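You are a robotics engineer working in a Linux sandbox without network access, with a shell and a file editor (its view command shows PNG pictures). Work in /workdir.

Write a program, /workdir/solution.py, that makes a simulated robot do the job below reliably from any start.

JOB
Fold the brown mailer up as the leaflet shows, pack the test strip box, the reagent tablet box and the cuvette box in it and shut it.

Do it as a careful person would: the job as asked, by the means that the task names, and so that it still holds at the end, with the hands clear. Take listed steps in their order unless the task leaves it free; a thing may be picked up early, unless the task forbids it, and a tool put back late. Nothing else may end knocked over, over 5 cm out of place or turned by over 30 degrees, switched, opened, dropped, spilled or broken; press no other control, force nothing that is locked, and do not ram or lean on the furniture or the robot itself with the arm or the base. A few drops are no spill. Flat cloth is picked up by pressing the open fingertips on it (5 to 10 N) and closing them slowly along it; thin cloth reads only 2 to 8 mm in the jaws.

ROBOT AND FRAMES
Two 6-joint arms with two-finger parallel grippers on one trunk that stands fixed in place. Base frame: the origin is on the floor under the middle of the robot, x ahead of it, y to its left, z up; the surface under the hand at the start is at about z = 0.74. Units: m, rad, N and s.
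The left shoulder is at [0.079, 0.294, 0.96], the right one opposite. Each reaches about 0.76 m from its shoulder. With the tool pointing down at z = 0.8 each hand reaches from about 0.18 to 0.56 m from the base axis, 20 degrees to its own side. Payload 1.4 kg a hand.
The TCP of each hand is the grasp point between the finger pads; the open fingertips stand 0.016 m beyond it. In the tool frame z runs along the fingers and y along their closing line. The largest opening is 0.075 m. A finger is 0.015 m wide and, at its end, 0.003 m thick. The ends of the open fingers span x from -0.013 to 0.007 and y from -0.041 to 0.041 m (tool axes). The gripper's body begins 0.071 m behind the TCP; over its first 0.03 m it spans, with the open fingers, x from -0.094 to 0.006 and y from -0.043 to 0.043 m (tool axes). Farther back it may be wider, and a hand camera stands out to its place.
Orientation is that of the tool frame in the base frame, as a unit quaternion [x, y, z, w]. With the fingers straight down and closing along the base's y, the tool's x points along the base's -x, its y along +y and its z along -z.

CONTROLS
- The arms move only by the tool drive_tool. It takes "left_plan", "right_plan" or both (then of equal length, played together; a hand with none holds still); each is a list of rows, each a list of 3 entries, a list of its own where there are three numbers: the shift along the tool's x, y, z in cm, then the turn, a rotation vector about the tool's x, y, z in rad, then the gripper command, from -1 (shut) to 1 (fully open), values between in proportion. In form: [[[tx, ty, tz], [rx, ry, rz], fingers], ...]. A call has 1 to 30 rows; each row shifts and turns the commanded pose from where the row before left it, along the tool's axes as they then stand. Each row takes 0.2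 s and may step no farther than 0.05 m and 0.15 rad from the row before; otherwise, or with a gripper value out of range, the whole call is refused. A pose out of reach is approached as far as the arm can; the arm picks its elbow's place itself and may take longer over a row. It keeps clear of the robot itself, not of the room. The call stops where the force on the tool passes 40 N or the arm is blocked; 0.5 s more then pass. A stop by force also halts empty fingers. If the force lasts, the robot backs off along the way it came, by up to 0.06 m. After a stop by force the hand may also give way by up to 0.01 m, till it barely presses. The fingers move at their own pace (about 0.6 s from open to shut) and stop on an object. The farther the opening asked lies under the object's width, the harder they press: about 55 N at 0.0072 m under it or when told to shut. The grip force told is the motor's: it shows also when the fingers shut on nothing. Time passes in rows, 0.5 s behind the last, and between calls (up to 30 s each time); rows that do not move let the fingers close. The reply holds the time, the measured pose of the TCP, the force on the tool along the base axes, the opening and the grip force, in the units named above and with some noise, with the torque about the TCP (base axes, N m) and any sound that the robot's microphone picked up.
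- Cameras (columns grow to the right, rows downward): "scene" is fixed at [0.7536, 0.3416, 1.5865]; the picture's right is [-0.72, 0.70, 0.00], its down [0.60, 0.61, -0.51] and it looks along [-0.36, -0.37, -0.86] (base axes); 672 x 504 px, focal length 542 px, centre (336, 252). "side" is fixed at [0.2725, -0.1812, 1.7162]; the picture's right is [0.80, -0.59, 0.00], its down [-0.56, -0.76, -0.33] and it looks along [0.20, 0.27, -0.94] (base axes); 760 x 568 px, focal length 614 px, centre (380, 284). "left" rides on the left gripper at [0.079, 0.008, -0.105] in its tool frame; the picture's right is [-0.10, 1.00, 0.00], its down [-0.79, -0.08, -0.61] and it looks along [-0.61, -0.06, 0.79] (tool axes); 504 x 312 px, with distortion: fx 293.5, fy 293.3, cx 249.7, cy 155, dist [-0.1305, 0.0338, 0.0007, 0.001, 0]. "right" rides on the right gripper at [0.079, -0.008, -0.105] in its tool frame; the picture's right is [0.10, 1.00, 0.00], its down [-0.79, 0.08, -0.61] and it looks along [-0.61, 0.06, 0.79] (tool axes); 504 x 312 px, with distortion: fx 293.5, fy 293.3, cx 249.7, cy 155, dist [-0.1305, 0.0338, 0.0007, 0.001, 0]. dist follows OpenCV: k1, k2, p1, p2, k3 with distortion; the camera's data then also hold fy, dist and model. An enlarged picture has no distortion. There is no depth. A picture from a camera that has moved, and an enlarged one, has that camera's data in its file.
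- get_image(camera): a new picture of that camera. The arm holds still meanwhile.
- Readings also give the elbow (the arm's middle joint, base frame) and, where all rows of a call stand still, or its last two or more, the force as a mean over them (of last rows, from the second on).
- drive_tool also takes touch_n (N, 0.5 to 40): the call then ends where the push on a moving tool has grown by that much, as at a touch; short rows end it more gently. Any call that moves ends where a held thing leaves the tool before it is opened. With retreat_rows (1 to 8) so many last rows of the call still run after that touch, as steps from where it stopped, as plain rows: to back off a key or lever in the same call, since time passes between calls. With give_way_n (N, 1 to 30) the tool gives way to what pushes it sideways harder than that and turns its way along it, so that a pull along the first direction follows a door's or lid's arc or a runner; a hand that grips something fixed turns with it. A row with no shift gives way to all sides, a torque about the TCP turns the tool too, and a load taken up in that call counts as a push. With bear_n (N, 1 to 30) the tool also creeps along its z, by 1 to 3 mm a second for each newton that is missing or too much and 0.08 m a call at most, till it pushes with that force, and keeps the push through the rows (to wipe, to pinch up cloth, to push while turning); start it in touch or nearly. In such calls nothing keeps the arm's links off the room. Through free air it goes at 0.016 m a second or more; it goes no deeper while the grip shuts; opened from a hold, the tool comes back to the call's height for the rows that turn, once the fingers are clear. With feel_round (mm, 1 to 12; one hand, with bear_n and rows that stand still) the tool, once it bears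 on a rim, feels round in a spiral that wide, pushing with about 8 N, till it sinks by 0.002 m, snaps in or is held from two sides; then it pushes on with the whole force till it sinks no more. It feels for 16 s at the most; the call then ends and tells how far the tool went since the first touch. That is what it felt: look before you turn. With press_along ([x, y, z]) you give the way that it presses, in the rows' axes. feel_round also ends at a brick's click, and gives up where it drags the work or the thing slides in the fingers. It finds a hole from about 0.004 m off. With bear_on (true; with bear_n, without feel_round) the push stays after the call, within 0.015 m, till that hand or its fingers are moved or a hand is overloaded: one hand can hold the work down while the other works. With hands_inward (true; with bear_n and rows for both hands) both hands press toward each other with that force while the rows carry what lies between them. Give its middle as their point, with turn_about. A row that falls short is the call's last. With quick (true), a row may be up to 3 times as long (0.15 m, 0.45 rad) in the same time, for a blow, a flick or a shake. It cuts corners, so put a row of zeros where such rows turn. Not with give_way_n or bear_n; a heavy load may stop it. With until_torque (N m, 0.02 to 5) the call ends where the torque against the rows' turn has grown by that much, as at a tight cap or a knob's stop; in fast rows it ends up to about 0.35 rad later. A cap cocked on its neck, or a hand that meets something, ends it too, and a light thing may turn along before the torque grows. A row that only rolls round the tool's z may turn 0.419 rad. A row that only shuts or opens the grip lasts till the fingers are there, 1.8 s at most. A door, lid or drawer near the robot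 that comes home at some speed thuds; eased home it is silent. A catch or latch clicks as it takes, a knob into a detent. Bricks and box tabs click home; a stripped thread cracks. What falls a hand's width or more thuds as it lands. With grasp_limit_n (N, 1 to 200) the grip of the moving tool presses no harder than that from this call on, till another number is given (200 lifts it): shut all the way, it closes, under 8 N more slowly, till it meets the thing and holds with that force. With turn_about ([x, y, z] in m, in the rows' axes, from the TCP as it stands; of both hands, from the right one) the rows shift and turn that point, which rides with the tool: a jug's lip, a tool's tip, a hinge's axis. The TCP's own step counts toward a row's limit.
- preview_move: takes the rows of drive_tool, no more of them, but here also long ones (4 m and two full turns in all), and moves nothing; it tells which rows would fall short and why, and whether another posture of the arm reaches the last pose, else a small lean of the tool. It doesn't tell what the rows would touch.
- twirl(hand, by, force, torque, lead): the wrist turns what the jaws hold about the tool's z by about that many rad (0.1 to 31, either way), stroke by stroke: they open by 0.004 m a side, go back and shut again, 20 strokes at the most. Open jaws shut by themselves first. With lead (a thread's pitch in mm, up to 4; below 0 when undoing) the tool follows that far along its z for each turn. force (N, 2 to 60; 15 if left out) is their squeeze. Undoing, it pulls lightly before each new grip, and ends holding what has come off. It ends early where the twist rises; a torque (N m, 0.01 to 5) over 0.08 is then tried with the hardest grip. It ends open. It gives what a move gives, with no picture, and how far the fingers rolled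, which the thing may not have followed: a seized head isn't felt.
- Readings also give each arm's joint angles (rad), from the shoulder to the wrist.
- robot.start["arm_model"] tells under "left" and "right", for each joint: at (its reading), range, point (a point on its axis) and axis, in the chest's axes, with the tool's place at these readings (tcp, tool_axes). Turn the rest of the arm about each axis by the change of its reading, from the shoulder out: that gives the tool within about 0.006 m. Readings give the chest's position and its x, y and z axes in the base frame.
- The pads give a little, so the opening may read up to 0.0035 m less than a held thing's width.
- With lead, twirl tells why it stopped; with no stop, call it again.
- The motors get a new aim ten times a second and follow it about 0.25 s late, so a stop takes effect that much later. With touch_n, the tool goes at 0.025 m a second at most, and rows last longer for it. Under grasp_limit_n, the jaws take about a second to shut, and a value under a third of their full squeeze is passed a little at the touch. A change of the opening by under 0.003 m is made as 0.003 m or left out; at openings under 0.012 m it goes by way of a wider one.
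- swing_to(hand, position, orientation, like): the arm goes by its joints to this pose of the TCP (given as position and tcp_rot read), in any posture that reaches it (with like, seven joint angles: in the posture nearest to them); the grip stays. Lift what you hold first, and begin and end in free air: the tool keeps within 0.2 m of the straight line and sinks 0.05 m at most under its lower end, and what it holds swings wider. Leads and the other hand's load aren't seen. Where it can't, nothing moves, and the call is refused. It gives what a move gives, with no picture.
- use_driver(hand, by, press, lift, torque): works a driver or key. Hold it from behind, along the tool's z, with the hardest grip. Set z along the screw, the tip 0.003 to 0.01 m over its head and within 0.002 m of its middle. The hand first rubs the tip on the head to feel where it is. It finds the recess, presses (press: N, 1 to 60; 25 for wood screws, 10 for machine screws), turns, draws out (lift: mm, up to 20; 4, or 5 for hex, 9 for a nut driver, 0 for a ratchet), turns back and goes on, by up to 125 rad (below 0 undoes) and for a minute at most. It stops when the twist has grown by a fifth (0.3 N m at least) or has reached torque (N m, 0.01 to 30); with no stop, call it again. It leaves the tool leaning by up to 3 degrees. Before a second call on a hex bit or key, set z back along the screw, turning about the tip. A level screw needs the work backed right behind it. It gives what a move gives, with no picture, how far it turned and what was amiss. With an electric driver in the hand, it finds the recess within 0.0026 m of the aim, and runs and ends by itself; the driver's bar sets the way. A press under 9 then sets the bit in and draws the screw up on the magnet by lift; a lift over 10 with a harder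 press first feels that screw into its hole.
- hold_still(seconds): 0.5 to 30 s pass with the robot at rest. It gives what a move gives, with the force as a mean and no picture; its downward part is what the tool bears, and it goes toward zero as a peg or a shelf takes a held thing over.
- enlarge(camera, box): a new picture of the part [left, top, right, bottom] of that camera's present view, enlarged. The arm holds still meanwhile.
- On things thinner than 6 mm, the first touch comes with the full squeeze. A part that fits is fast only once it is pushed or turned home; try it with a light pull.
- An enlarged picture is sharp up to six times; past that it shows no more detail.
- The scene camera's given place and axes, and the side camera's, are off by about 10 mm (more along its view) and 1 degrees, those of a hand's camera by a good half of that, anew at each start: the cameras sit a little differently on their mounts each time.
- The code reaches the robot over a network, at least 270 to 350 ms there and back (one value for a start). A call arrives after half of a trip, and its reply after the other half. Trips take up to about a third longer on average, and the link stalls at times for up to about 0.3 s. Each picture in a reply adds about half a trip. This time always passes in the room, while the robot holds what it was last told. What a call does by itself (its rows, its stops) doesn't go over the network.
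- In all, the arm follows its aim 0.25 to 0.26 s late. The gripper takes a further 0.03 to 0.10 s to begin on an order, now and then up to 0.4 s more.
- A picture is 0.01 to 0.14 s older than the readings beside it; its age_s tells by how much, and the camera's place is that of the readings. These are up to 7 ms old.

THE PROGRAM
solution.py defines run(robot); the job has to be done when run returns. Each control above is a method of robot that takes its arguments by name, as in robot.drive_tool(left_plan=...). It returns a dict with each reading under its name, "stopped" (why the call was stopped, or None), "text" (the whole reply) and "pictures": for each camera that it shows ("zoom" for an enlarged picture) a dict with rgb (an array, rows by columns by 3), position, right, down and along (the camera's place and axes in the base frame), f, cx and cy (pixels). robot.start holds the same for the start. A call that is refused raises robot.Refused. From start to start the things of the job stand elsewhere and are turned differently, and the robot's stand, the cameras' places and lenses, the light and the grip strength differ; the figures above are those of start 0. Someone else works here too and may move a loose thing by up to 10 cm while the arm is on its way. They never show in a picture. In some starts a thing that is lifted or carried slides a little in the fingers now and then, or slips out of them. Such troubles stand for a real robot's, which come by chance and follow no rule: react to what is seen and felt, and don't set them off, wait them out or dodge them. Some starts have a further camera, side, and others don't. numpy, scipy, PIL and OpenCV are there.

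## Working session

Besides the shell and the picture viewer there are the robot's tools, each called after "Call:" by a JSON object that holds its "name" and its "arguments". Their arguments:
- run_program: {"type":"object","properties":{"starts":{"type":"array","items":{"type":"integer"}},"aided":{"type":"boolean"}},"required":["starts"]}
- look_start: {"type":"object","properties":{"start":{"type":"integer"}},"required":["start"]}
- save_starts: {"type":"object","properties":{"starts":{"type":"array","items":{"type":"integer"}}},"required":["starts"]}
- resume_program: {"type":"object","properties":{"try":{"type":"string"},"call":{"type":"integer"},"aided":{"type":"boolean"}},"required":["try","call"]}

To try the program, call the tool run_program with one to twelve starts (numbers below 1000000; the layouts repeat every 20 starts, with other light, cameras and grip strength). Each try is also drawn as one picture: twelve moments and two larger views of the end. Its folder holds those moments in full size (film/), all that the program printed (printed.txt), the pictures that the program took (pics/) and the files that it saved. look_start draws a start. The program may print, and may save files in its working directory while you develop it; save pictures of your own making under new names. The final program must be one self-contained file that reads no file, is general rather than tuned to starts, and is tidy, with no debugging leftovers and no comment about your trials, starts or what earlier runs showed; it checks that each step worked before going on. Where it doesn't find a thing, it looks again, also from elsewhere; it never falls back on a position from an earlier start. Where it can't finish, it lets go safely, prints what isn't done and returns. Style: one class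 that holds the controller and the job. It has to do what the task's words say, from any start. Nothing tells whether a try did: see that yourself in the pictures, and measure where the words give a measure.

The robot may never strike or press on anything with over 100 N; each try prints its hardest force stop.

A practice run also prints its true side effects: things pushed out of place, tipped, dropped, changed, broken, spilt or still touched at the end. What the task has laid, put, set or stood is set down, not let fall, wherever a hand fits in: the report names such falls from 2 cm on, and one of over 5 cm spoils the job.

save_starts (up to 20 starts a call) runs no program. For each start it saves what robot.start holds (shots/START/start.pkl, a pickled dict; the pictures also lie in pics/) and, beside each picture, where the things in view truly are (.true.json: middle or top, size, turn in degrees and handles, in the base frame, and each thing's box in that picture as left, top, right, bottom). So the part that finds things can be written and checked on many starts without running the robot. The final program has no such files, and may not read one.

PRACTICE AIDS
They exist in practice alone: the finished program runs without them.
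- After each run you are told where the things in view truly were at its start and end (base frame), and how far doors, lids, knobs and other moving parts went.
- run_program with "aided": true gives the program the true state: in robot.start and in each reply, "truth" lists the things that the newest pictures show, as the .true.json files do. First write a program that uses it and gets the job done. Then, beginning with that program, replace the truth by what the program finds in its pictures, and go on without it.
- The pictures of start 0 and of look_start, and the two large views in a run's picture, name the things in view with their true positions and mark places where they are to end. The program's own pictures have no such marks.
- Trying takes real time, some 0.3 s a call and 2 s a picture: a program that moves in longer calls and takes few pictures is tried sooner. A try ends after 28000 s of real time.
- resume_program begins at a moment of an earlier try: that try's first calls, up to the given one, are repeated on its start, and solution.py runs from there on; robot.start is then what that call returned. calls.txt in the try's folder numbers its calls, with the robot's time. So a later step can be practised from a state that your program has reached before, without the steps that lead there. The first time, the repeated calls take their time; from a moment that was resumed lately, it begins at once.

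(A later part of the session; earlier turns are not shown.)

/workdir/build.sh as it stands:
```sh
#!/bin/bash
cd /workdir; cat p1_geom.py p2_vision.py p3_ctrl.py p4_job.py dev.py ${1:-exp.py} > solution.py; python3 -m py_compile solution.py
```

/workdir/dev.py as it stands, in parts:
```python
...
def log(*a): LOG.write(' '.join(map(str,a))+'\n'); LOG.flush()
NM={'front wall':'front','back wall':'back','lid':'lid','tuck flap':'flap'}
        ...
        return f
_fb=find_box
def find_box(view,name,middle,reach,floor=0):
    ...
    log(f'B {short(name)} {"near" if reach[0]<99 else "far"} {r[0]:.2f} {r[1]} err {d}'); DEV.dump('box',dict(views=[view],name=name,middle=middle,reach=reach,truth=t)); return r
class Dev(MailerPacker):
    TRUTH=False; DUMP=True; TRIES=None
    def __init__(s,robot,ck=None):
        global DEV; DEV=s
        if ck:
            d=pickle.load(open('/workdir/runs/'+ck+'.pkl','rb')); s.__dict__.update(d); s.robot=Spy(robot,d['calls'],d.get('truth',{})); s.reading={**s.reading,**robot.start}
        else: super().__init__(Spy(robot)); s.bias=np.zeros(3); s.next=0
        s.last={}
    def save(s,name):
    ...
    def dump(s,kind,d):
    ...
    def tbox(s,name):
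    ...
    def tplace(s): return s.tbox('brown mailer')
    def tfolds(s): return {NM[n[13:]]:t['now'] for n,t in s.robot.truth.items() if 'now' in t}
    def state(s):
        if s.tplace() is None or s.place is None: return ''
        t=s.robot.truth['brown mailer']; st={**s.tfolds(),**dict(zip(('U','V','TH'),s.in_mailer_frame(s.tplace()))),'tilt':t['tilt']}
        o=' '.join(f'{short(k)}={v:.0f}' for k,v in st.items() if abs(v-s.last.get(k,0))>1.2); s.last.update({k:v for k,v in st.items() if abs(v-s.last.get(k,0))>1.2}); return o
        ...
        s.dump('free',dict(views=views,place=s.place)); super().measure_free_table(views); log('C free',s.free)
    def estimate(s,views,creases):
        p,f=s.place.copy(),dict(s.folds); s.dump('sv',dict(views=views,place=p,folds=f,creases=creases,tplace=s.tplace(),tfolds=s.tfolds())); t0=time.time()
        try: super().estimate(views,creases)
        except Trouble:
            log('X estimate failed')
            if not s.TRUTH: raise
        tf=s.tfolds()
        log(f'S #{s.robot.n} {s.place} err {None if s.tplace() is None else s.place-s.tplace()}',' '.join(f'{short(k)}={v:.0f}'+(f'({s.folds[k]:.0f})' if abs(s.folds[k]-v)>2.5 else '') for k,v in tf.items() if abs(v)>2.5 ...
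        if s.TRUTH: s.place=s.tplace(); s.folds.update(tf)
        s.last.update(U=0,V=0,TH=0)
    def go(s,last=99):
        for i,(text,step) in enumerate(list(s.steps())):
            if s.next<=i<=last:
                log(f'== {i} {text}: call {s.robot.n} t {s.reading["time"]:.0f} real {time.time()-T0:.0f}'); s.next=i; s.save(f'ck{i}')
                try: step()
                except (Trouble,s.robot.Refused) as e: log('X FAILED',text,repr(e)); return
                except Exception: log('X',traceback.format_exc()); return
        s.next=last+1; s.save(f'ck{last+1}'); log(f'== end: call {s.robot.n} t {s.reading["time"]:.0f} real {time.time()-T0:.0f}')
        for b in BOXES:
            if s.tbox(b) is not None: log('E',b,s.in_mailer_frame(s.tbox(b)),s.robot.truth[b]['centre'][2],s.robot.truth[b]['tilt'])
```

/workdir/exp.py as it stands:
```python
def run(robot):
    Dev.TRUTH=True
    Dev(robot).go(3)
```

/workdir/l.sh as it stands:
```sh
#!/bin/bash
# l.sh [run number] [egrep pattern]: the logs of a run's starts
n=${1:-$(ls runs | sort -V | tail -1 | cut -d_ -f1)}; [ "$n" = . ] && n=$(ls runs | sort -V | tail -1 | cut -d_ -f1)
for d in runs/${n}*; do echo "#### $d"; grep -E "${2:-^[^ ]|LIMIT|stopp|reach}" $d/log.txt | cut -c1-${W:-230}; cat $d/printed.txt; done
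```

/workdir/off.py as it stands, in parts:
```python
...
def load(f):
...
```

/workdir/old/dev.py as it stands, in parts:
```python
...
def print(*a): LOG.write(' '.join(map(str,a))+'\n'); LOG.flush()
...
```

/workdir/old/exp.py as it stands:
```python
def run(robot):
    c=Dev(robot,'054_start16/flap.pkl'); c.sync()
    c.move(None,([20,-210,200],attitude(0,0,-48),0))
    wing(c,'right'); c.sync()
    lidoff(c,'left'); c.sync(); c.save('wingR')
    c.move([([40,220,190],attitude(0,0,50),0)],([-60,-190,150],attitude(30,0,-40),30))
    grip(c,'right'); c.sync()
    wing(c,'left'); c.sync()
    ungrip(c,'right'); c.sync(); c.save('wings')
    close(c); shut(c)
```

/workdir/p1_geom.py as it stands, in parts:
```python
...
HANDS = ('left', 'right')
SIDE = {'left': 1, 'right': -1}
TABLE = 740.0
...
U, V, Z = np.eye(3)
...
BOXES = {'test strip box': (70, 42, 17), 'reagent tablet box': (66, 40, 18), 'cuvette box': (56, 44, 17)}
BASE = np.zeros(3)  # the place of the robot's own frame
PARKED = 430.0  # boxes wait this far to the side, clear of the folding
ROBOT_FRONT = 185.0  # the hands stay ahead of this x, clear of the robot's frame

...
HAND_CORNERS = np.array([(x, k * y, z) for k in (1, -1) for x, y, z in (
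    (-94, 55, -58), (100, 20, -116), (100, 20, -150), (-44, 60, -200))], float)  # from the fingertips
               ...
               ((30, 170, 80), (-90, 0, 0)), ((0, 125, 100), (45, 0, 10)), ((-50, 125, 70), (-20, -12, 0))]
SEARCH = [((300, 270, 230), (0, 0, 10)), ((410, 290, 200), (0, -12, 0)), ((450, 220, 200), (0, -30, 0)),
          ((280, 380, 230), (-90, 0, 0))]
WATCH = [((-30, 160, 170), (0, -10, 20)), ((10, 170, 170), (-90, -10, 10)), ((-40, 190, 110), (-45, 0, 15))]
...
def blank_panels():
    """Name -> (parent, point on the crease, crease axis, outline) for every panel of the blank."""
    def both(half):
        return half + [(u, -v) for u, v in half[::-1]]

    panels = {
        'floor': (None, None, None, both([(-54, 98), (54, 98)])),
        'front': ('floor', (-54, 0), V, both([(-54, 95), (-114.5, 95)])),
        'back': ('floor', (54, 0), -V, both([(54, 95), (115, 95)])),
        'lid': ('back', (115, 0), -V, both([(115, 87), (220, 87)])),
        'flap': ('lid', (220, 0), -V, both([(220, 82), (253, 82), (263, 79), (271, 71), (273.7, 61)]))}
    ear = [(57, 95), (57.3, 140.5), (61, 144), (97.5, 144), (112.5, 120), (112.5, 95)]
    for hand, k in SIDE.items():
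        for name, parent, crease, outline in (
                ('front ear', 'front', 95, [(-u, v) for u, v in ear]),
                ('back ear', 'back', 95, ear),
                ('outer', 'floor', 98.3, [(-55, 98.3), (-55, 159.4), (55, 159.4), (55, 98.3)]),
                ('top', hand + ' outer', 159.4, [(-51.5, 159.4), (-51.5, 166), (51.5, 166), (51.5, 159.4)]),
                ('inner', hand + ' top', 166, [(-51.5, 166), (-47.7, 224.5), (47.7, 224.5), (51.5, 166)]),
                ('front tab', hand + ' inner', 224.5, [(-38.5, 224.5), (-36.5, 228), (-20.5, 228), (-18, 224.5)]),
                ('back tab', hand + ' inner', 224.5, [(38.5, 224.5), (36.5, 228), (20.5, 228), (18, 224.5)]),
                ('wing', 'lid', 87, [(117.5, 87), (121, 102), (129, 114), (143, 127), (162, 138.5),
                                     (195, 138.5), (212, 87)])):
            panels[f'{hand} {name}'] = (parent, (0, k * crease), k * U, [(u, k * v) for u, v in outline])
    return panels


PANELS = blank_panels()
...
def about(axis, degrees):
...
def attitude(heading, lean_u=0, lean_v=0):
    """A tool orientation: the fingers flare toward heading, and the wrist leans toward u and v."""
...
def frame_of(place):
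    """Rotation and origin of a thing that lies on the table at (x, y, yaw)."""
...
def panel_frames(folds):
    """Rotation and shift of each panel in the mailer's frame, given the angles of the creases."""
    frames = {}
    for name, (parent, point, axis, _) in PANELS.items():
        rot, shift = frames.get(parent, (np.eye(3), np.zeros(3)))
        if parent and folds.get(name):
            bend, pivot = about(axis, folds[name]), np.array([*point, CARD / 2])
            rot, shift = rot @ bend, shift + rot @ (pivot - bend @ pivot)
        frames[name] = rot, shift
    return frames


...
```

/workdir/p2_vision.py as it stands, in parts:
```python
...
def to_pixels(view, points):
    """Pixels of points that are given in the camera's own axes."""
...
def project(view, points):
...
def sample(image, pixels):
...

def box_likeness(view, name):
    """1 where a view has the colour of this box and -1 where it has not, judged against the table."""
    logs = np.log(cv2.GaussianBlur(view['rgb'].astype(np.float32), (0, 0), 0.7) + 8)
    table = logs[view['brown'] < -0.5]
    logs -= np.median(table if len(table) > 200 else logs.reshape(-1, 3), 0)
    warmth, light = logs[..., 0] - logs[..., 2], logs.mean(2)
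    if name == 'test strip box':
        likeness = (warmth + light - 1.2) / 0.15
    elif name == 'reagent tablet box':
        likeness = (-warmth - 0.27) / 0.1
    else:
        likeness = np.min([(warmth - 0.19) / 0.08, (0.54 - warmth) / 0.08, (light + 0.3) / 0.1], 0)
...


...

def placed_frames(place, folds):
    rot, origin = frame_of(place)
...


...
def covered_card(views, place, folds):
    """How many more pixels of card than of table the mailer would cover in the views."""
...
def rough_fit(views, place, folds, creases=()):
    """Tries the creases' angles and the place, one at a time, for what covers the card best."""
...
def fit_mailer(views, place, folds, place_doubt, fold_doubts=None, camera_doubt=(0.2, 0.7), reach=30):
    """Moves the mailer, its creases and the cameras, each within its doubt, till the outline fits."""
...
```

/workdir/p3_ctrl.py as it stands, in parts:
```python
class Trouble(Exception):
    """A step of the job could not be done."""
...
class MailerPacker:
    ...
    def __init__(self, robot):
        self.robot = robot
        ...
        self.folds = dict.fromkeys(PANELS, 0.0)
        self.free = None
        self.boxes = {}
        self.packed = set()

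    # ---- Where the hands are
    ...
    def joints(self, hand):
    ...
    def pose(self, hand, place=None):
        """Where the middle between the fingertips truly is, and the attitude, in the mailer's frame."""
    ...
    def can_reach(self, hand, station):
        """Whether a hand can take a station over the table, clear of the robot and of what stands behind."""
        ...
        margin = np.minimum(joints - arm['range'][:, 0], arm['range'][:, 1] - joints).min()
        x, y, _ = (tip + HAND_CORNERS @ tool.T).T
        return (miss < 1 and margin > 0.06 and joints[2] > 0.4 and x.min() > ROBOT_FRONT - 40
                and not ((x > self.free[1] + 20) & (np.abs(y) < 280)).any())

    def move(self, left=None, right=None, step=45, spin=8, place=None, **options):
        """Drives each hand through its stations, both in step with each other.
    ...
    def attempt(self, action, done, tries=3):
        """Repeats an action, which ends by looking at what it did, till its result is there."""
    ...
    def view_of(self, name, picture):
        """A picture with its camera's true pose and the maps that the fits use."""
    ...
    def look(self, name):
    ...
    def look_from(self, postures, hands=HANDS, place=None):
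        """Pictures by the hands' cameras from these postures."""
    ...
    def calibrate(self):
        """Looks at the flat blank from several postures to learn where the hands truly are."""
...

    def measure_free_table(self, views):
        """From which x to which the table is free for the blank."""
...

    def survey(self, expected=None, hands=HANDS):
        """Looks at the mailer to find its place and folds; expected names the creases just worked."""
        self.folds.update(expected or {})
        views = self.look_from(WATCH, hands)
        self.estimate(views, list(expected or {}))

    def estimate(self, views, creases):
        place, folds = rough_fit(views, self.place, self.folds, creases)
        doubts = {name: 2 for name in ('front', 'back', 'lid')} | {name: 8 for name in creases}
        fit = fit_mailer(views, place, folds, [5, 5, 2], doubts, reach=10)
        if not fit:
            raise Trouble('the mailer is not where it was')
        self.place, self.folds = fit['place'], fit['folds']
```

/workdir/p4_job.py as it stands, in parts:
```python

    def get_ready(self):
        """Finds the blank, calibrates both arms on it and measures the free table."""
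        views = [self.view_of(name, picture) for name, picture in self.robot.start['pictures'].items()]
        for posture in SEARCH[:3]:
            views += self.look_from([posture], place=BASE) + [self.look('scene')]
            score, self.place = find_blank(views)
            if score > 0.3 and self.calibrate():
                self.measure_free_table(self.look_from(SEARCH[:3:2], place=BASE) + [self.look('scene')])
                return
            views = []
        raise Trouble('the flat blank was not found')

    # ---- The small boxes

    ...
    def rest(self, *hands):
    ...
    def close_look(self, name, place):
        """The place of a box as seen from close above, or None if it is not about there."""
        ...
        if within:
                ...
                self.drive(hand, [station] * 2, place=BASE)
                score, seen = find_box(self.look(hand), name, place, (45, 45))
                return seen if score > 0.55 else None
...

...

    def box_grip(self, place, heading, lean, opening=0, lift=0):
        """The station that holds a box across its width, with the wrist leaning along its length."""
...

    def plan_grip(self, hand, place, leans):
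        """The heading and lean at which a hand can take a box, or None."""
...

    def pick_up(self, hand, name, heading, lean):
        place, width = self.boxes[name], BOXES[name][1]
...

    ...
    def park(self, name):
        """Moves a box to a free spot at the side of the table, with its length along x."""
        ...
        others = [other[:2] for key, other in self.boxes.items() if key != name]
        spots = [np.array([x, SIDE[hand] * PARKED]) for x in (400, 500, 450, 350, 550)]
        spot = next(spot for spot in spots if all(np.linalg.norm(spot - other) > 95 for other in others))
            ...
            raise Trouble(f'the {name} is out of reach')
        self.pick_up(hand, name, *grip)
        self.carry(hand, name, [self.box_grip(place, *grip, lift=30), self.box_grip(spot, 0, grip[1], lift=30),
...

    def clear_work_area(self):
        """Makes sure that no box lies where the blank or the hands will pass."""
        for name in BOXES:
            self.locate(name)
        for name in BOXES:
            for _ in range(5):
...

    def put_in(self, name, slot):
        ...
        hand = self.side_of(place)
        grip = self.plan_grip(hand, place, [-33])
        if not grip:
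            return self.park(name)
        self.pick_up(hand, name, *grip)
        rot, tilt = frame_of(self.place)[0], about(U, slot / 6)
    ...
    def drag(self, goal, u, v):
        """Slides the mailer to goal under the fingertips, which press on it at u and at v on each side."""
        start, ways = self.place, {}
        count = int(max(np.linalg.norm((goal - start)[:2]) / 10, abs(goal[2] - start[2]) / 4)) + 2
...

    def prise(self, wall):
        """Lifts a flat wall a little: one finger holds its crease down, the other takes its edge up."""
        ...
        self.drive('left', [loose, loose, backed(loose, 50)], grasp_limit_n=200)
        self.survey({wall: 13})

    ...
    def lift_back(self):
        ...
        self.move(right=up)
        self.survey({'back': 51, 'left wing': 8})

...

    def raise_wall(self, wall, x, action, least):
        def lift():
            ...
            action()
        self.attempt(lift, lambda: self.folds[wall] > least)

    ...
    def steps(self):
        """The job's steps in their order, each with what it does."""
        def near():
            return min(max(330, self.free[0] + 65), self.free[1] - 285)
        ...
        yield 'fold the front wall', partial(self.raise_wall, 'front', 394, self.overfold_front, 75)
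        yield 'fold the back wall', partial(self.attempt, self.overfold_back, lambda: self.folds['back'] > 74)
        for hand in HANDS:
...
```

```bash
cd /workdir; python3 - <<'E'
import re
def sub(f,a,b,new):
    s=open(f).read(); i=s.index(a); j=s.index(b,i) if b else len(s); open(f,'w').write(s[:i]+new+s[j:])
def rep(f,a,new):
    s=open(f).read(); assert a in s,a; open(f,'w').write(s.replace(a,new,1))
sub('p2_vision.py','def box_likeness','def placed_frames','''def box_colour(view, name):
    """Where a view has the colour of this box, judged against the colour of the table."""
    logs = np.log(cv2.GaussianBlur(view['rgb'].astype(np.float32), (0, 0), 0.7) + 8)
    table = logs[view['brown'] < -0.5]
    table = table if len(table) > 200 else logs.reshape(-1, 3)
    logs -= np.median(table[table[:, 1] >= np.median(table[:, 1])], 0)
    warmth, redness, light = logs[..., 0] - logs[..., 2], logs[..., 0] - logs[..., 1], logs.mean(2)
    if name == 'test strip box':
        mask = (redness > 0.6) & (redness + 0.35 * light > 0.5)
    elif name == 'reagent tablet box':
        mask = warmth < -0.3
    else:
        mask = (warmth > 0.17) & (warmth < 0.5) & (light > -0.25) & (2 * warmth + light > 0.6)
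    mask = cv2.morphologyEx((mask & (view['hidden'] == 0)).astype(np.uint8), cv2.MORPH_OPEN, np.ones((2, 2)))
    mask = cv2.morphologyEx(mask, cv2.MORPH_CLOSE, np.ones((3, 3)))
    return cv2.morphologyEx(mask, cv2.MORPH_OPEN, np.ones((4, 4)))


def find_boxes(view, name):
    """Score (1 at best) and place of each patch of a view that may be this box, lying flat."""
    length, width, height = BOXES[name]
    foot = height * (0.6 if name == 'cuvette box' else 0.1)
    corners = np.array([(u * length / 2, v * width / 2, z) for u in (1, -1) for v in (1, -1) for z in (foot, height)])

    def outline(place):
        rot, origin = frame_of(place)
        return cv2.convexHull(project(view, corners @ rot.T + origin).astype(np.float32))

    def overlap(place):
        model = outline(place)
        both = cv2.intersectConvexConvex(model, patch)[0]
        return both / (cv2.contourArea(model) + cv2.contourArea(patch) - both)

    found = []
    for contour in cv2.findContours(box_colour(view, name), cv2.RETR_EXTERNAL, cv2.CHAIN_APPROX_SIMPLE)[0]:
        patch = cv2.convexHull(contour.astype(np.float32))
        if cv2.contourArea(contour) < max(120, 0.55 * cv2.contourArea(patch)):
            continue
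        middle = on_level(view, (patch.min(0) + patch.max(0)).ravel() / 2, (foot + height) / 2)
        if not (100 < middle[0] < 800 and abs(middle[1]) < 620):
            continue
        place = max((np.r_[middle, yaw] for yaw in range(-90, 90, 10)), key=overlap)
        for step in (4, 2, 2, 1, 1, 0.5):
            for unit in np.eye(3):
                place = max((place + k * step * unit for k in (0, -1, 1, -2, 2)), key=overlap)
        found.append((overlap(place), place))
    return found


def on_level(view, pixel, height):
    """The x and y at which a pixel's ray comes down to this height over the table."""
    ray = Z.copy()
    for _ in range(12):
        ray[:2] += (pixel - to_pixels(view, ray[None])[0]) / view['f']
    ray = ray @ view['rot']
    return (view['eye'] + ray * (TABLE + height - view['eye'][2]) / min(ray[2], -1e-3))[:2]


def from_above(view, xs, ys):
    """A view's brownness, laid out on a grid on the table; 0 where unseen."""
    points = np.stack([*np.meshgrid(xs, ys, indexing='ij'), np.full((len(xs), len(ys)), TABLE)], -1)
    seen = (points.reshape(-1, 3) - view['eye']) @ view['rot'].T
    pixels = np.where(seen[:, 2:] > 20, to_pixels(view, seen), -9)
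    return sample(view['brown'], pixels.reshape(len(xs), len(ys), 2))


def footprint(place, xs, ys):
    """Which cells of a grid on the table the flat blank covers."""
    mask = np.zeros((len(xs), len(ys)), np.uint8)
    for panel in PANELS.values():
        corners = np.array(panel[3]) @ about(Z, place[2])[:2, :2].T + place[:2]
        cells = (corners - [xs[0], ys[0]])[:, ::-1] / (xs[1] - xs[0])
        cv2.fillConvexPoly(mask, np.round(cells * 16).astype(np.int32), 1, shift=4)
    return mask


def find_blank(views):
    """The score (1 at best) and place at which the flat blank covers card and has table around it."""
    xs, ys, around = np.arange(0, 900, 6.0), np.arange(-600, 600, 6.0), np.arange(-318, 319, 6.0)
    charts = np.array([from_above(view, xs, ys) for view in views])
    chart = (charts.sum(0) / (np.abs(charts).sum(0) + 0.2)).astype(np.float32)
    best = -1, None
    for yaw in range(-180, 180, 4):
        inside = footprint(np.array([0, 0, yaw]), around, around)
        ring = cv2.dilate(inside, np.ones((9, 9))) - inside
        score = cv2.filter2D(chart, -1, (inside / inside.sum() - ring / ring.sum()) / 2,
                             borderType=cv2.BORDER_CONSTANT)
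        row, col = np.unravel_index(score.argmax(), score.shape)
        if score[row, col] > best[0]:
            best = score[row, col], np.array([xs[row], ys[col], yaw])
    return best


def free_depth(views, place):
    """Up to which x the table is free behind the flat blank."""
    xs, ys = np.arange(place[0], 900, 4.0), np.arange(-90, 90, 4.0)
    table = np.any([from_above(view, xs, ys) < -0.5 for view in views], 0)
    free = (table | (cv2.dilate(footprint(place, xs, ys), np.ones((7, 7))) > 0)).mean(1) > 0.5
    return xs[np.argmin(np.r_[free[:-1], False])]


''')
rep('p1_geom.py',"'floor': (None, None, None, both","'floor': (None, (54, 0), V, both")
rep('p1_geom.py',"if parent and folds.get(name):","if folds.get(name):")
rep('p1_geom.py','''for every panel of the blank."""''','''for every panel of the blank.

    The floor's own crease stands for the whole mailer rocking on the foot of its back wall.
    """''')
sub('p1_geom.py','SEARCH = [','WATCH','''OVERVIEW = [((300, 200, 230), (0, 0, 10)), ((400, 130, 200), (0, -15, 10)), ((300, 350, 230), (-60, 0, 10))]
SEARCH = [((385, y, 210), (-90, -10, 0)) for y in (470, 360, 250)] + [((420, 330, 200), (0, -15, 0))]
''')
rep('p1_geom.py','ROBOT_FRONT = 185.0','ROBOT_FRONT = 172.0')
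sub('p3_ctrl.py','    def measure_free_table','    def survey(','')
rep('p3_ctrl.py','''        x, y, _ = (tip + HAND_CORNERS @ tool.T).T
        return (miss < 1 and margin > 0.06 and joints[2] > 0.4 and x.min() > ROBOT_FRONT - 40
                and not ((x > self.free[1] + 20) & (np.abs(y) < 280)).any())''','''        x, y, z = (tip + HAND_CORNERS @ tool.T).T
        hits = (x < ROBOT_FRONT) & (z < 200) | (x > self.free_depth + 20) & (np.abs(y) < 280)
        return miss < 1 and margin > 0.06 and joints[2] > 0.4 and not hits.any()''')
rep('p3_ctrl.py','self.free = None','self.free_depth = None')
rep('p3_ctrl.py','        self.packed = set()\n','')
sub('p3_ctrl.py','    def survey(',None,'''    def survey(self, expected=None, hands=HANDS):
        """Looks at the mailer to find its place and folds; expected holds the creases just worked."""
        self.estimate(self.look_from(WATCH, hands), expected or {})

    def estimate(self, views, expected):
        guesses = [{**self.folds, **expected}] + [self.folds] * bool(expected)
        place, folds = max((rough_fit(views, self.place, folds, list(expected)) for folds in guesses),
                           key=lambda state: covered_card(views, *state))
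        doubts = {name: 2 for name in ('front', 'back', 'lid')} | {name: 8 for name in expected}
        fit = fit_mailer(views, place, folds, [5, 5, 2], doubts, reach=10)
        if not fit:
            raise Trouble('the mailer is not where it was')
        self.place, self.folds = fit['place'], fit['folds']
''')
sub('p4_job.py','    def get_ready','    # ---- The small','''    def get_ready(self):
        """Finds the blank, calibrates both arms on it and measures the free table."""
        views = [self.view_of(name, picture) for name, picture in self.robot.start['pictures'].items()]
        for posture in OVERVIEW:
            score, self.place = find_blank(views + self.look_from([posture], place=BASE) + [self.look('scene')])
            if score > 0.3 and self.calibrate():
                self.free_depth = free_depth(self.look_from(OVERVIEW[:2], place=BASE), self.place)
                return
            views = []
        raise Trouble('the flat blank was not found')

''')
sub('p4_job.py','                score, seen = find_box','    def box_grip','''                found = [(score, seen) for score, seen in find_boxes(self.look(hand), name)
                         if score > 0.7 and np.linalg.norm((seen - place)[:2]) < 130]
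                return max(found, key=lambda item: item[0])[1] if found else None
        return None

    def search(self):
        """For each box the likely places on the table, the likeliest first."""
        self.rest()
        views = self.look_from(SEARCH, place=BASE)
        self.rest()
        places = {}
        for name in BOXES:
            found = [(score, place) for view in views for score, place in find_boxes(view, name)
                     if score > 0.35 and (place[0] < self.free_depth - 15 or abs(place[1]) > 240)]
            places[name] = [place for _, place in sorted(found, key=lambda item: -item[0])]
        return places

    def locate(self, name):
        """Looks for a box where it was last, then all over the table."""
        guesses = [self.boxes[name]] if name in self.boxes else []
        for _ in range(3):
            for guess in guesses[:4]:
                place = self.close_look(name, guess)
                if place is not None:
                    self.boxes[name] = place
                    return place
            found = self.search()
            self.boxes = {**{key: places[0] for key, places in found.items() if places}, **self.boxes}
            guesses = found[name]
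        raise Trouble(f'the {name} was not found')

''')
sub('p4_job.py','    def plan_grip','    def pick_up','''    def grips(self, hand, place, leans):
        """The headings and leans at which a hand can take a box."""
        heading = (place[2] + 90) % 180 - 90
        return [(turned, lean) for lean in leans for turned in (heading, heading - np.copysign(180, heading))
                if all(self.can_reach(hand, self.box_grip(place, turned, lean, lift=lift)) for lift in (0, 70))]

''')
sub('p4_job.py','        spots = [np.array','        self.pick_up(hand, name, *grip)','''        spots = [np.array([x, SIDE[hand] * PARKED, 0]) for x in (380, 490, 430, 350, 460, 520, 335, 550)]
        plans = ((grip, spot) for grip in self.grips(hand, place, (0, -17, -33, 15)) for spot in spots
                 if all(np.linalg.norm(spot[:2] - other) > 92 for other in others)
                 and (0, grip[1]) in self.grips(hand, spot, grip[1:]))
        grip, spot = next(plans, (None, None))
        if not grip:
            raise Trouble(f'the {name} is out of reach')
''')
rep('p4_job.py','''        for name in BOXES:
            self.locate(name)
        for name in BOXES:''','''        for name in BOXES:''')
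rep('p4_job.py','''        grip = self.plan_grip(hand, place, [-33])
        if not grip:
            return self.park(name)
''','''        grip = next(iter(self.grips(hand, place, [-33])), None)
        if not grip:
            return self.park(name)
''')
sub('p4_job.py','        start, ways = self.place, {}','    def prise(','''        count = int(max(np.linalg.norm((goal - self.place)[:2]) / 10, abs(goal[2] - self.place[2]) / 4)) + 2
        ways, ends = {}, {}
        for hand, k in SIDE.items():
            path = [about(Z, place[2]) @ [u, k * v, 2] + [place[0], place[1], 0]
                    for place in np.linspace(self.place, goal, count)]
            tool = about(Z, (self.place[2] + goal[2]) / 2) @ attitude(k * 60, -6, k * 10)
            push = 12 * (0.35 * (path[-1] - path[0]) / (np.linalg.norm(path[-1] - path[0]) + 1) - Z)
            ways[hand] = ([(path[0] + z * Z, tool, 0) for z in (60, 6, 1)] + [(path[0], tool, 0, -12 * Z)]
                          + [(tip, tool, 0, push) for tip in path])
            ends[hand] = ways[hand][-1]
        self.move(**ways, place=BASE)
        short = {hand: (ends[hand][0] - self.pose(hand, BASE)[0]) * [1, 1, 0] for hand in HANDS}
        self.move(**{hand: [(tip + 1.5 * short[hand], tool, 0, push)] * 2 + [(tip, tool, 0, -12 * Z)]
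                     + [(tip + z * Z, tool, 0) for z in (2, 50)] for hand, (tip, tool, _, push) in ends.items()},
                  place=BASE)
        self.place = goal
        self.survey()

    def bring_to(self, least, most):
        """Sets the mailer straight in front of the robot, with its middle between these x."""
        def there():
            return least < self.place[0] < most and abs(self.place[1]) < 15 and abs(self.place[2]) < 4

        spot = (80, 120) if self.folds['back'] < 5 else (-10, 135)
        self.attempt(partial(self.drag, np.array([max(most - 8, (least + most) / 2), 0, 0]), *spot), there, 4)

''')
rep('p4_job.py',"self.survey({wall: 13})","self.survey({wall: 13, 'floor': 13 * (wall == 'back')})")
rep('p4_job.py',"self.survey({'back': 51, 'left wing': 8})","self.folds['floor'] = 0\n        self.survey({'back': 51, 'left wing': 10})")
rep('p4_job.py',"self.survey({wall: 13, 'floor': 13 * (wall == 'back')})","self.survey({wall: 13, 'floor': 13} if wall == 'back' else {wall: 13})")
sub('p4_job.py','    def raise_wall','        self.attempt(lift','''    def raise_wall(self, wall, span, action, least):
        def lift():
            self.bring_to(*span)
            action()
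''')
sub('p4_job.py','        def near():',"        yield 'fold the back wall'",'''        def prise_back():
            most = min(362, self.free_depth - 279)
            self.raise_wall('back', (most - 30, most), partial(self.prise, 'back'), 8)

        yield 'find the mailer', self.get_ready
        yield 'make room for folding', self.clear_work_area
        yield 'prise the back wall up', prise_back
        yield 'lift the back wall', partial(self.attempt, self.lift_back, lambda: self.folds['back'] > 38)
        yield 'prise the front wall up', partial(self.raise_wall, 'front', (338, 366), partial(self.prise, 'front'), 8)
        yield 'fold the front wall', partial(self.raise_wall, 'front', (386, 402), self.overfold_front, 75)
''')
sub('dev.py','_fb=find_box','class Dev','''_fb=find_boxes
def find_boxes(view,name):
    R=_fb(view,name); t=DEV.tbox(name)
    if sys._getframe(1).f_code.co_name=='close_look' or sys._getframe(2).f_code.co_name=='close_look':
        log(f'B #{DEV.robot.n} {short(name)}',*[f'{r[0]:.2f} {r[1]} err {None if t is None else np.r_[(r[1]-t)[:2],((r[1]-t)[2]+90)%180-90]}' for r in R if r[0]>.4]); DEV.dump('box',dict(views=[view],name=name,truth=t))
    elif name=='cuvette box': DEV.dump('far',dict(views=[view],truth={b:DEV.tbox(b) for b in BOXES}))
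    return R
''')
sub('dev.py','    def measure_free_table','    def estimate','''    def search(s):
        r=super().search(); log('B search',{short(k):(len(v),v[:1]) for k,v in r.items()}); return r
''')
rep('dev.py',"def estimate(s,views,creases):","def estimate(s,views,creases):")
rep('dev.py',"log(f'== {i} {text}: call","log(f'== {i} {text}{s.free_depth if i==1 else str()}: call")
rep('dev.py',"def tfolds(s): return {NM[n[13:]]:t['now'] for n,t in s.robot.truth.items() if 'now' in t}","def tfolds(s): return {NM[n[13:]]:t['now'] for n,t in s.robot.truth.items() if 'now' in t}|({'floor':s.robot.truth['brown mailer']['tilt']} if s.robot.truth else {})")
rep('dev.py',",'tilt':t['tilt']}","}")
rep('dev.py',"s.folds.update(tf)","s.folds.update(tf); s.folds['floor']*=s.folds['back']<30")
E
cat > t.py <<'E'
exec(open('off.py').read())
for f in sorted(glob.glob('runs/056_*/box_*')):
    d=load(f); t=d['truth']; t0=time.time(); R=find_boxes(d['views'][0],d['name'])
    o=' '.join(f"{s:.2f}"+(str(np.r_[(p-t)[:2],((p-t)[2]+90)%180-90]) if np.hypot(*(p-t)[:2])<40 else f'X{p[:2].astype(int)}') for s,p in R if s>.3)
    if o: print(f[9:-4],short(d['name']),o,'%.1f'%(time.time()-t0))
E
python3 t.py; ./build.sh
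```

```text
start15/box_033_000 tsb 0.61[27.3  2.3  3.6] 0.0
start15/box_041_004 tsb 0.36X[763 468] 0.0
start15/box_045_006 tsb 0.72[-11.3  -0.9  -1.9] 0.0
start15/box_049_008 tsb 0.60[27.5  1.   4.6] 0.0
start15/box_057_012 tsb 0.35X[763 469] 0.0
start15/box_061_014 tsb 0.66[-16.4  -2.3   3.1] 0.0
start16/box_037_002 tsb 0.70[12.9  5.1 -0.6] 0.0
start16/box_040_004 tsb 0.32X[820 406] 0.90[ 3.9 -0.4  0.4] 0.0
start16/box_044_005 rtb 0.70[11.5 -1.4 -0.6] 0.0
start16/box_048_008 rtb 0.38X[ 478 -325] 0.0
start16/box_056_011 rtb 0.94[ 1.4 -3.   0.9] 0.54X[120 383] 0.0
start16/box_056_012 rtb 0.57X[ 113 -385] 0.0
start16/box_059_013 rtb 0.95[2.2 2.1 0.4] 0.0
start16/box_063_014 cb 0.31X[ 708 -238] 0.0
start16/box_063_015 cb 0.42[22.7  9.5 47.9] 0.0
start16/box_071_018 cb 0.46X[778 479] 0.0
start16/box_075_021 cb 0.90[-1.9  4.9 -1.1] 0.0
start16/box_078_022 cb 0.71X[685 187] 0.88[ 1.6  2.5 -1.1] 0.0
start16/box_080_023 tsb 0.89[2.7 0.6 1.9] 0.0
start16/box_086_024 tsb 0.83[ 3.9  0.9 -3.1] 0.0
start16/box_088_025 rtb 0.94[ 2.2  1.9 -0.6] 0.0
start16/box_094_026 rtb 0.66[ 5.8 -0.1 -0.1] 0.0
start16/box_096_027 cb 0.69X[686 186] 0.87[1.  3.4 2.9] 0.0
start16/box_102_028 cb 0.86[3.4 0.7 2.4] 0.0
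start2/box_033_000 tsb 0.56[36.8  0.5 -1.1] 0.0
start2/box_033_001 tsb 0.57[ 13.3  15.6 -33.1] 0.0
start2/box_036_002 tsb 0.93[ 3.4 -3.3 -0.6] 0.0
start2/box_040_003 rtb 0.85[ 5.9 -0.3  1.9] 0.0
start2/box_040_004 rtb 0.93[9.3 6.7 1.9] 0.0
start2/box_044_005 rtb 0.94[ 7.2 -0.2 -0.1] 0.0
start2/box_048_007 rtb 0.95[ 5.1  2.6 -0.1] 0.0
start2/box_056_011 rtb 0.86[ 6.5 -1.1  1.4] 0.0
start2/box_056_012 rtb 0.93[11.3  7.1 -2.1] 0.0
start2/box_060_013 rtb 0.94[ 5.9 -1.2  0.4] 0.0
start2/box_064_015 rtb 0.95[5.6 2.7 0.4] 0.0
```

```bash
cd /workdir; sed -i "s/(0.6 if name == 'cuvette box' else 0.1)/(0.7 if name == 'cuvette box' else 0.4)/" p2_vision.py; sed -i 's/go(3)/go()/' exp.py; ./build.sh
```

```text
(no output)
```

Call:
{"name": "run_program", "arguments": {"starts": [16,15,2], "aided": true}}

```text
start 16: the program ran to its end; ended at 378 s after 201 calls; force stops 0; side effects: none; picture: runs/057_start16/film.png
truly, at the start (base frame, m): brown mailer middle [0.356, 0.009, 0.741], turned -85.0 degrees; test strip box middle [0.516, 0.378, 0.748], turned 173.0 degrees; brown mailer inside top [0.36, 0.01, 0.743], turned -85.0 degrees; reagent tablet box middle [0.301, 0.296, 0.749], turned -110.0 degrees; cuvette box middle [0.278, -0.244, 0.748], turned -64.0 degrees; brown mailer right outer wall middle [0.367, -0.119, 0.741], turned to -0.0 degrees (shut 90.0, open 0.0); brown mailer right front ear middle [0.284, -0.117, 0.741], turned to -0.0 degrees (shut 90.0, open 0.0); brown mailer right wall top middle [0.371, -0.153, 0.741], turned to 0.0 degrees (shut 90.0, open 0.0); brown mailer left inner wall middle [0.338, 0.204, 0.741], turned to 0.0 degrees (shut 90.0, open 0.0); brown mailer right inner wall middle [0.374, -0.186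, 0.741], turned to 0.0 degrees (shut 90.0, open 0.0); brown mailer front wall middle [0.272, 0.002, 0.741], turned to 0.0 degrees (shut 90.0, open 0.0); brown mailer right back ear middle [0.449, -0.102, 0.741], turned to 0.0 degrees (shut 90.0, open 0.0); brown mailer left wall top middle [0.341, 0.171, 0.741], turned to 0.0 degrees (shut 90.0, open 0.0); brown mailer back wall middle [0.44, 0.017, 0.741], turned to -0.0 degrees (shut 90.0, open 0.0); brown mailer left outer wall middle [0.344, 0.138, 0.741], turned to -0.0 degrees (shut 90.0, open 0.0); brown mailer left back ear middle [0.428, 0.135, 0.741], turned to 0.0 degrees (shut 90.0, open 0.0)
truly, at the end (base frame, m): brown mailer middle [0.398, 0.0, 0.741], turned -89.0 degrees; test strip box middle [0.389, 0.427, 0.748], turned 90.0 degrees; brown mailer inside top [0.402, 0.0, 0.743], turned -89.0 degrees; reagent tablet box middle [0.496, 0.428, 0.749], turned -90.0 degrees; cuvette box middle [0.382, -0.43, 0.748], turned -90.0 degrees; brown mailer right inner wall middle [0.402, -0.196, 0.742], turned to -0.0 degrees (shut 90.0, open 0.0); brown mailer right front ear middle [0.327, -0.121, 0.763], turned to 0.1 degrees (shut 90.0, open 0.0); brown mailer left inner wall middle [0.394, 0.196, 0.742], turned to -0.0 degrees (shut 90.0, open 0.0); brown mailer left front ear middle [0.322, 0.117, 0.763], turned to -0.7 degrees (shut 90.0, open 0.0); brown mailer right wall top middle [0.402, -0.163, 0.742], turned to 0.5 degrees (shut 90.0, open 0.0); brown mailer left wall top middle [0.395, 0.162, 0.742], turned to 0.9 degrees (shut 90.0, open 0.0); brown mailer right outer wall middle [0.401, -0.129, 0.742], turned to 0.1 degrees (shut 90.0, open 0.0); brown mailer left outer wall middle [0.395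, 0.129, 0.742], turned to 0.1 degrees (shut 90.0, open 0.0); brown mailer right back ear middle [0.476, -0.117, 0.762], turned to -0.0 degrees (shut 90.0, open 0.0); brown mailer left back ear middle [0.47, 0.12, 0.762], turned to 0.6 degrees (shut 90.0, open 0.0); brown mailer left lid wing middle [0.528, 0.111, 0.825], turned to 14.3 degrees (shut 90.0, open 0.0)
truly, parts that move: brown mailer right outer wall turns from 90 (shut) to 0 (open) degrees: -0 at the start, -0.1 to 0.2 on the way, 0.1 at the end; brown mailer right front ear turns from 90 (shut) to 0 (open) degrees: -0 at the start, -0 to 0.1 on the way, 0.1 at the end; brown mailer right wall top turns from 90 (shut) to 0 (open) degrees: 0 at the start, 0 to 0.6 on the way, 0.5 at the end; brown mailer left inner wall turns from 90 (shut) to 0 (open) degrees: 0 at the start, 0 to 0 on the way, -0 at the end; brown mailer right inner wall turns from 90 (shut) to 0 (open) degrees: 0 at the start, 0 to 0 on the way, -0 at the end; brown mailer front wall turns from 90 (shut) to 0 (open) degrees: 0 at the start, 0 to 51.7 on the way, 48.4 at the end; brown mailer right back ear turns from 90 (shut) to 0 (open) degrees: 0 at the start, -0.1 to 0 on the way, -0 at the end; brown mailer left wall top turns from 90 (shut) to 0 (open) degrees: 0 at the start, 0 to 1 on the way, 0.9 at the end

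start 15: the program ran to its end; ended at 227 s after 135 calls; force stops 0; side effects: none; picture: runs/057_start15/film.png
truly, at the start (base frame, m): brown mailer middle [0.272, 0.086, 0.741], turned -124.0 degrees; test strip box middle [0.288, 0.38, 0.748], turned -94.0 degrees; brown mailer inside top [0.275, 0.084, 0.743], turned -124.0 degrees; reagent tablet box middle [0.487, 0.203, 0.749], turned -46.0 degrees; cuvette box middle [0.376, -0.17, 0.748], turned 18.0 degrees; brown mailer right back ear middle [0.275, -0.059, 0.741], turned to 0.0 degrees (shut 90.0, open 0.0); brown mailer back wall middle [0.342, 0.039, 0.741], turned to -0.0 degrees (shut 90.0, open 0.0); brown mailer right outer wall middle [0.2, -0.021, 0.741], turned to -0.0 degrees (shut 90.0, open 0.0); brown mailer right wall top middle [0.182, -0.05, 0.741], turned to 0.0 degrees (shut 90.0, open 0.0); brown mailer right lid wing middle [0.351, -0.098, 0.741], turned to 0.0 degrees (shut 90.0, open 0.0); brown mailer right inner wall middle [0.163, -0.077, 0.741], turned to 0.0 degrees (shut 90.0, open 0.0); brown mailer lid middle [0.411, -0.006, 0.741], turned to -0.0 degrees (shut 90.0, open 0.0); brown mailer front wall middle [0.202, 0.133, 0.741], turned to 0.0 degrees (shut 90.0, open 0.0); brown mailer left back ear middle [0.407, 0.139, 0.741], turned to 0.0 degrees (shut 90.0, open 0.0); brown mailer left outer wall middle [0.343, 0.194, 0.741], turned to -0.0 degrees (shut 90.0, open 0.0); brown mailer left inner wall middle [0.38, 0.25, 0.741], turned to 0.0 degrees (shut 90.0, open 0.0)
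truly, at the end (base frame, m): brown mailer middle [0.29, -0.004, 0.742], turned -85.0 degrees; test strip box middle [0.374, 0.428, 0.748], turned -90.0 degrees; brown mailer inside top [0.294, -0.004, 0.743], turned -85.0 degrees; reagent tablet box middle [0.486, 0.43, 0.749], turned -90.0 degrees; cuvette box middle [0.381, -0.431, 0.748], turned 90.0 degrees; brown mailer left inner wall middle [0.272, 0.191, 0.742], turned to 0.0 degrees (shut 90.0, open 0.0); brown mailer right inner wall middle [0.308, -0.199, 0.742], turned to 0.0 degrees (shut 90.0, open 0.0); brown mailer right wall top middle [0.305, -0.166, 0.742], turned to 0.0 degrees (shut 90.0, open 0.0); brown mailer left wall top middle [0.275, 0.158, 0.742], turned to 0.6 degrees (shut 90.0, open 0.0); brown mailer right outer wall middle [0.302, -0.133, 0.742], turned to -0.0 degrees (shut 90.0, open 0.0); brown mailer left outer wall middle [0.278, 0.124, 0.742], turned to 0.0 degrees (shut 90.0, open 0.0); brown mailer right front ear middle [0.218, -0.13, 0.742], turned to 0.0 degrees (shut 90.0, open 0.0); brown mailer left front ear middle [0.196, 0.107, 0.742], turned to 0.6 degrees (shut 90.0, open 0.0); brown mailer left back ear middle [0.362, 0.122, 0.742], turned to 0.0 degrees (shut 90.0, open 0.0); brown mailer right back ear middle [0.384, -0.115, 0.742], turned to 0.1 degrees (shut 90.0, open 0.0); brown mailer front wall middle [0.206, -0.012, 0.742], turned to 0.0 degrees (shut 90.0, open 0.0)
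truly, parts that move: brown mailer right back ear turns from 90 (shut) to 0 (open) degrees: 0 at the start, -0.2 to 0.1 on the way, 0.1 at the end; brown mailer back wall turns from 90 (shut) to 0 (open) degrees: -0 at the start, -0.2 to 0.3 on the way, 0 at the end; brown mailer right outer wall turns from 90 (shut) to 0 (open) degrees: -0 at the start, -0 to 0.1 on the way, -0 at the end; brown mailer right wall top turns from 90 (shut) to 0 (open) degrees: 0 at the start, 0 to 0 on the way, 0 at the end; brown mailer right lid wing turns from 90 (shut) to 0 (open) degrees: 0 at the start, 0 to 0.1 on the way, 0.1 at the end; brown mailer right inner wall turns from 90 (shut) to 0 (open) degrees: 0 at the start, 0 to 0 on the way, 0 at the end; brown mailer lid turns from 90 (shut) to 0 (open) degrees: -0 at the start, -0 to 0.4 on the way, 0.1 at the end; brown mailer front wall turns from 90 (shut) to 0 (open) degrees: 0 at the start, 0 to 0 on the way, 0 at the end

start 2: the program ran to its end; ended at 80 s after 52 calls; force stops 0; side effects: none; picture: runs/057_start2/film.png
truly, at the start (base frame, m): brown mailer middle [0.39, 0.005, 0.741], turned -73.0 degrees; test strip box middle [0.538, 0.283, 0.748], turned 91.0 degrees; brown mailer inside top [0.394, 0.006, 0.743], turned -73.0 degrees; reagent tablet box middle [0.669, 0.327, 0.749], turned -153.0 degrees; cuvette box middle [0.362, -0.331, 0.748], turned -63.0 degrees; brown mailer front wall middle [0.31, -0.02, 0.741], turned to -0.0 degrees (shut 90.0, open 0.0); brown mailer right front ear middle [0.346, -0.133, 0.741], turned to -0.0 degrees (shut 90.0, open 0.0); brown mailer left front ear middle [0.276, 0.094, 0.741], turned to -0.0 degrees (shut 90.0, open 0.0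); brown mailer right outer wall middle [0.429, -0.118, 0.741], turned to -0.0 degrees (shut 90.0, open 0.0); brown mailer right wall top middle [0.439, -0.151, 0.741], turned to 0.0 degrees (shut 90.0, open 0.0); brown mailer left outer wall middle [0.352, 0.128, 0.741], turned to -0.0 degrees (shut 90.0, open 0.0); brown mailer right inner wall middle [0.448, -0.183, 0.741], turned to 0.0 degrees (shut 90.0, open 0.0); brown mailer back wall middle [0.471, 0.03, 0.741], turned to -0.0 degrees (shut 90.0, open 0.0); brown mailer left wall top middle [0.342, 0.16, 0.741], turned to 0.0 degrees (shut 90.0, open 0.0); brown mailer right back ear middle [0.505, -0.084, 0.741], turned to 0.0 degrees (shut 90.0, open 0.0); brown mailer left inner wall middle [0.332, 0.192, 0.741], turned to 0.0 degrees (shut 90.0, open 0.0)
truly, at the end (base frame, m): brown mailer middle [0.39, 0.005, 0.741], turned -73.0 degrees; test strip box middle [0.374, 0.435, 0.748], turned 91.0 degrees; brown mailer inside top [0.394, 0.006, 0.743], turned -73.0 degrees; reagent tablet box middle [0.669, 0.327, 0.749], turned -153.0 degrees; cuvette box middle [0.362, -0.331, 0.748], turned -63.0 degrees; brown mailer right wall top middle [0.439, -0.151, 0.741], turned to 0.0 degrees (shut 90.0, open 0.0); brown mailer right inner wall middle [0.448, -0.183, 0.741], turned to 0.0 degrees (shut 90.0, open 0.0); brown mailer right outer wall middle [0.429, -0.118, 0.741], turned to -0.0 degrees (shut 90.0, open 0.0); brown mailer right front ear middle [0.346, -0.133, 0.741], turned to -0.0 degrees (shut 90.0, open 0.0); brown mailer left lid wing middle [0.518, 0.159, 0.741], turned to 0.0 degrees (shut 90.0, open 0.0); brown mailer right back ear middle [0.505, -0.084, 0.741], turned to 0.0 degrees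 (shut 90.0, open 0.0); brown mailer front wall middle [0.31, -0.02, 0.741], turned to -0.0 degrees (shut 90.0, open 0.0); brown mailer left back ear middle [0.435, 0.143, 0.741], turned to 0.0 degrees (shut 90.0, open 0.0); brown mailer tuck flap middle [0.626, 0.078, 0.741], turned to -0.0 degrees (shut 90.0, open 0.0); brown mailer back wall middle [0.471, 0.03, 0.741], turned to -0.0 degrees (shut 90.0, open 0.0); brown mailer right lid wing middle [0.583, -0.05, 0.741], turned to 0.0 degrees (shut 90.0, open 0.0)
truly, parts that move: brown mailer front wall turns from 90 (shut) to 0 (open) degrees: -0 at the start, -0 to -0 on the way, -0 at the end; brown mailer right front ear turns from 90 (shut) to 0 (open) degrees: -0 at the start, -0 to -0 on the way, -0 at the end; brown mailer left front ear turns from 90 (shut) to 0 (open) degrees: -0 at the start, -0 to -0 on the way, -0 at the end; brown mailer right outer wall turns from 90 (shut) to 0 (open) degrees: -0 at the start, -0 to -0 on the way, -0 at the end; brown mailer right wall top turns from 90 (shut) to 0 (open) degrees: 0 at the start, 0 to 0 on the way, 0 at the end; brown mailer left outer wall turns from 90 (shut) to 0 (open) degrees: -0 at the start, -0 to -0 on the way, -0 at the end; brown mailer right inner wall turns from 90 (shut) to 0 (open) degrees: 0 at the start, 0 to 0 on the way, 0 at the end; brown mailer back wall turns from 90 (shut) to 0 (open) degrees: -0 at the start, -0 to -0 on the way, -0 at the end
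```

```bash
cd /workdir; W=170 ./l.sh . '^[=SXE]|LIMIT|stopp|reach'
```

```text
#### runs/057_start15
== 0 find the mailer: call 0 t 0 real 0
== 1 make room for folding610.4717681312918: call 28 t 33 real 46
  LIMIT left [385. 470. 210.] [ -24.    8.  100.   64.   85. -117.]
  LIMIT right [ 385. -470.  210.] [ -24.    8.  100.   63.   85. -117.]
  LIMIT left [385. 470. 210.] [ -24.    8.  100.   64.   85. -117.]
  LIMIT right [ 385. -470.  210.] [ -24.    8.  100.   63.   85. -117.]
== 2 prise the back wall up: call 67 t 108 real 123
S #78 [316.4  13.4  -7.1] err [-0.1 -0.3 -0.5] 
S #89 [323.2   5.3  -3.6] err [-0.2 -0.4 -0. ] 
  #93 prise:966 |l [ 78 103   7] e[ -0.2   0.1 -11.8] F[-1  2  1] g27.5 stopped in row 5 (left hand): the held thing left the tool; the commanded pose is now the measured
X let_go Interrupted('stopped in row 5 (left hand): the held thing left the tool; the commanded pose is now the measured one')
S #103 [327.9   5.5  -3.1] err [-0.6 -0.2 -0.5] 
S #119 [308.1   1.6   0.7] err [-0.4 -1.1 -0.7] 
S #135 [292.2  -3.9   5.2] err [-0.3 -0.6 -0.2] 
X FAILED prise the back wall up Trouble('stopped in row 5 (left hand): the held thing left the tool; the commanded pose is now the measured one')
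#### runs/057_start16
== 0 find the mailer: call 0 t 0 real 0
== 1 make room for folding653.1526398768405: call 28 t 33 real 45
== 2 prise the back wall up: call 67 t 106 real 121
S #78 [353.3   1.9   1.8] err [ 0.2  0.1 -0.2] 
S #94 [356.4   0.5   4.1] err [ 0.3 -0.3  0.1] back=3 floor=3
S #110 [358.2   0.1   4. ] err [-1.  -0.7  0. ] back=14 floor=12
== 3 lift the back wall: call 110 t 180 real 213
S #126 [360.5   3.1   3.7] err [ 0.4  0.3 -0.3] back=49 lw=15 lid=1
== 4 prise the front wall up: call 126 t 216 real 264
  #132 prise:968 |l [-83 101   6] e[ 0.5 -1.9 -1. ] F[-2  1  3] g21.0 stopped in row 4 (left hand): the held thing left the tool; the commanded pose is now the measured o
X let_go Interrupted('stopped in row 4 (left hand): the held thing left the tool; the commanded pose is now the measured one')
S #142 [355.5   4.1   5.9] err [ 0.4  0.3 -0.1] front=12 back=44 lw=15
== 5 fold the front wall: call 142 t 246 real 302
S #153 [392.1   0.3   1.1] err [ 1.  -0.5  0.2] front=12 back=44 lw=14
S #169 [392.    0.5   1.1] err [ 0.9 -0.3  0.1] front=47 back=44 lw=14
S #185 [391.8   0.5   1.1] err [ 0.7 -0.3  0.1] front=48 back=44 lw=14
S #201 [391.8   0.3   1.1] err [ 0.6 -0.4  0.1] front=48 back=44 lw=14
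X FAILED fold the front wall Trouble('it did not take')
#### runs/057_start2
== 0 find the mailer: call 0 t 0 real 0
== 1 make room for folding770.7659068267453: call 28 t 36 real 48
X FAILED make room for folding Trouble('the reagent tablet box is out of reach')
```

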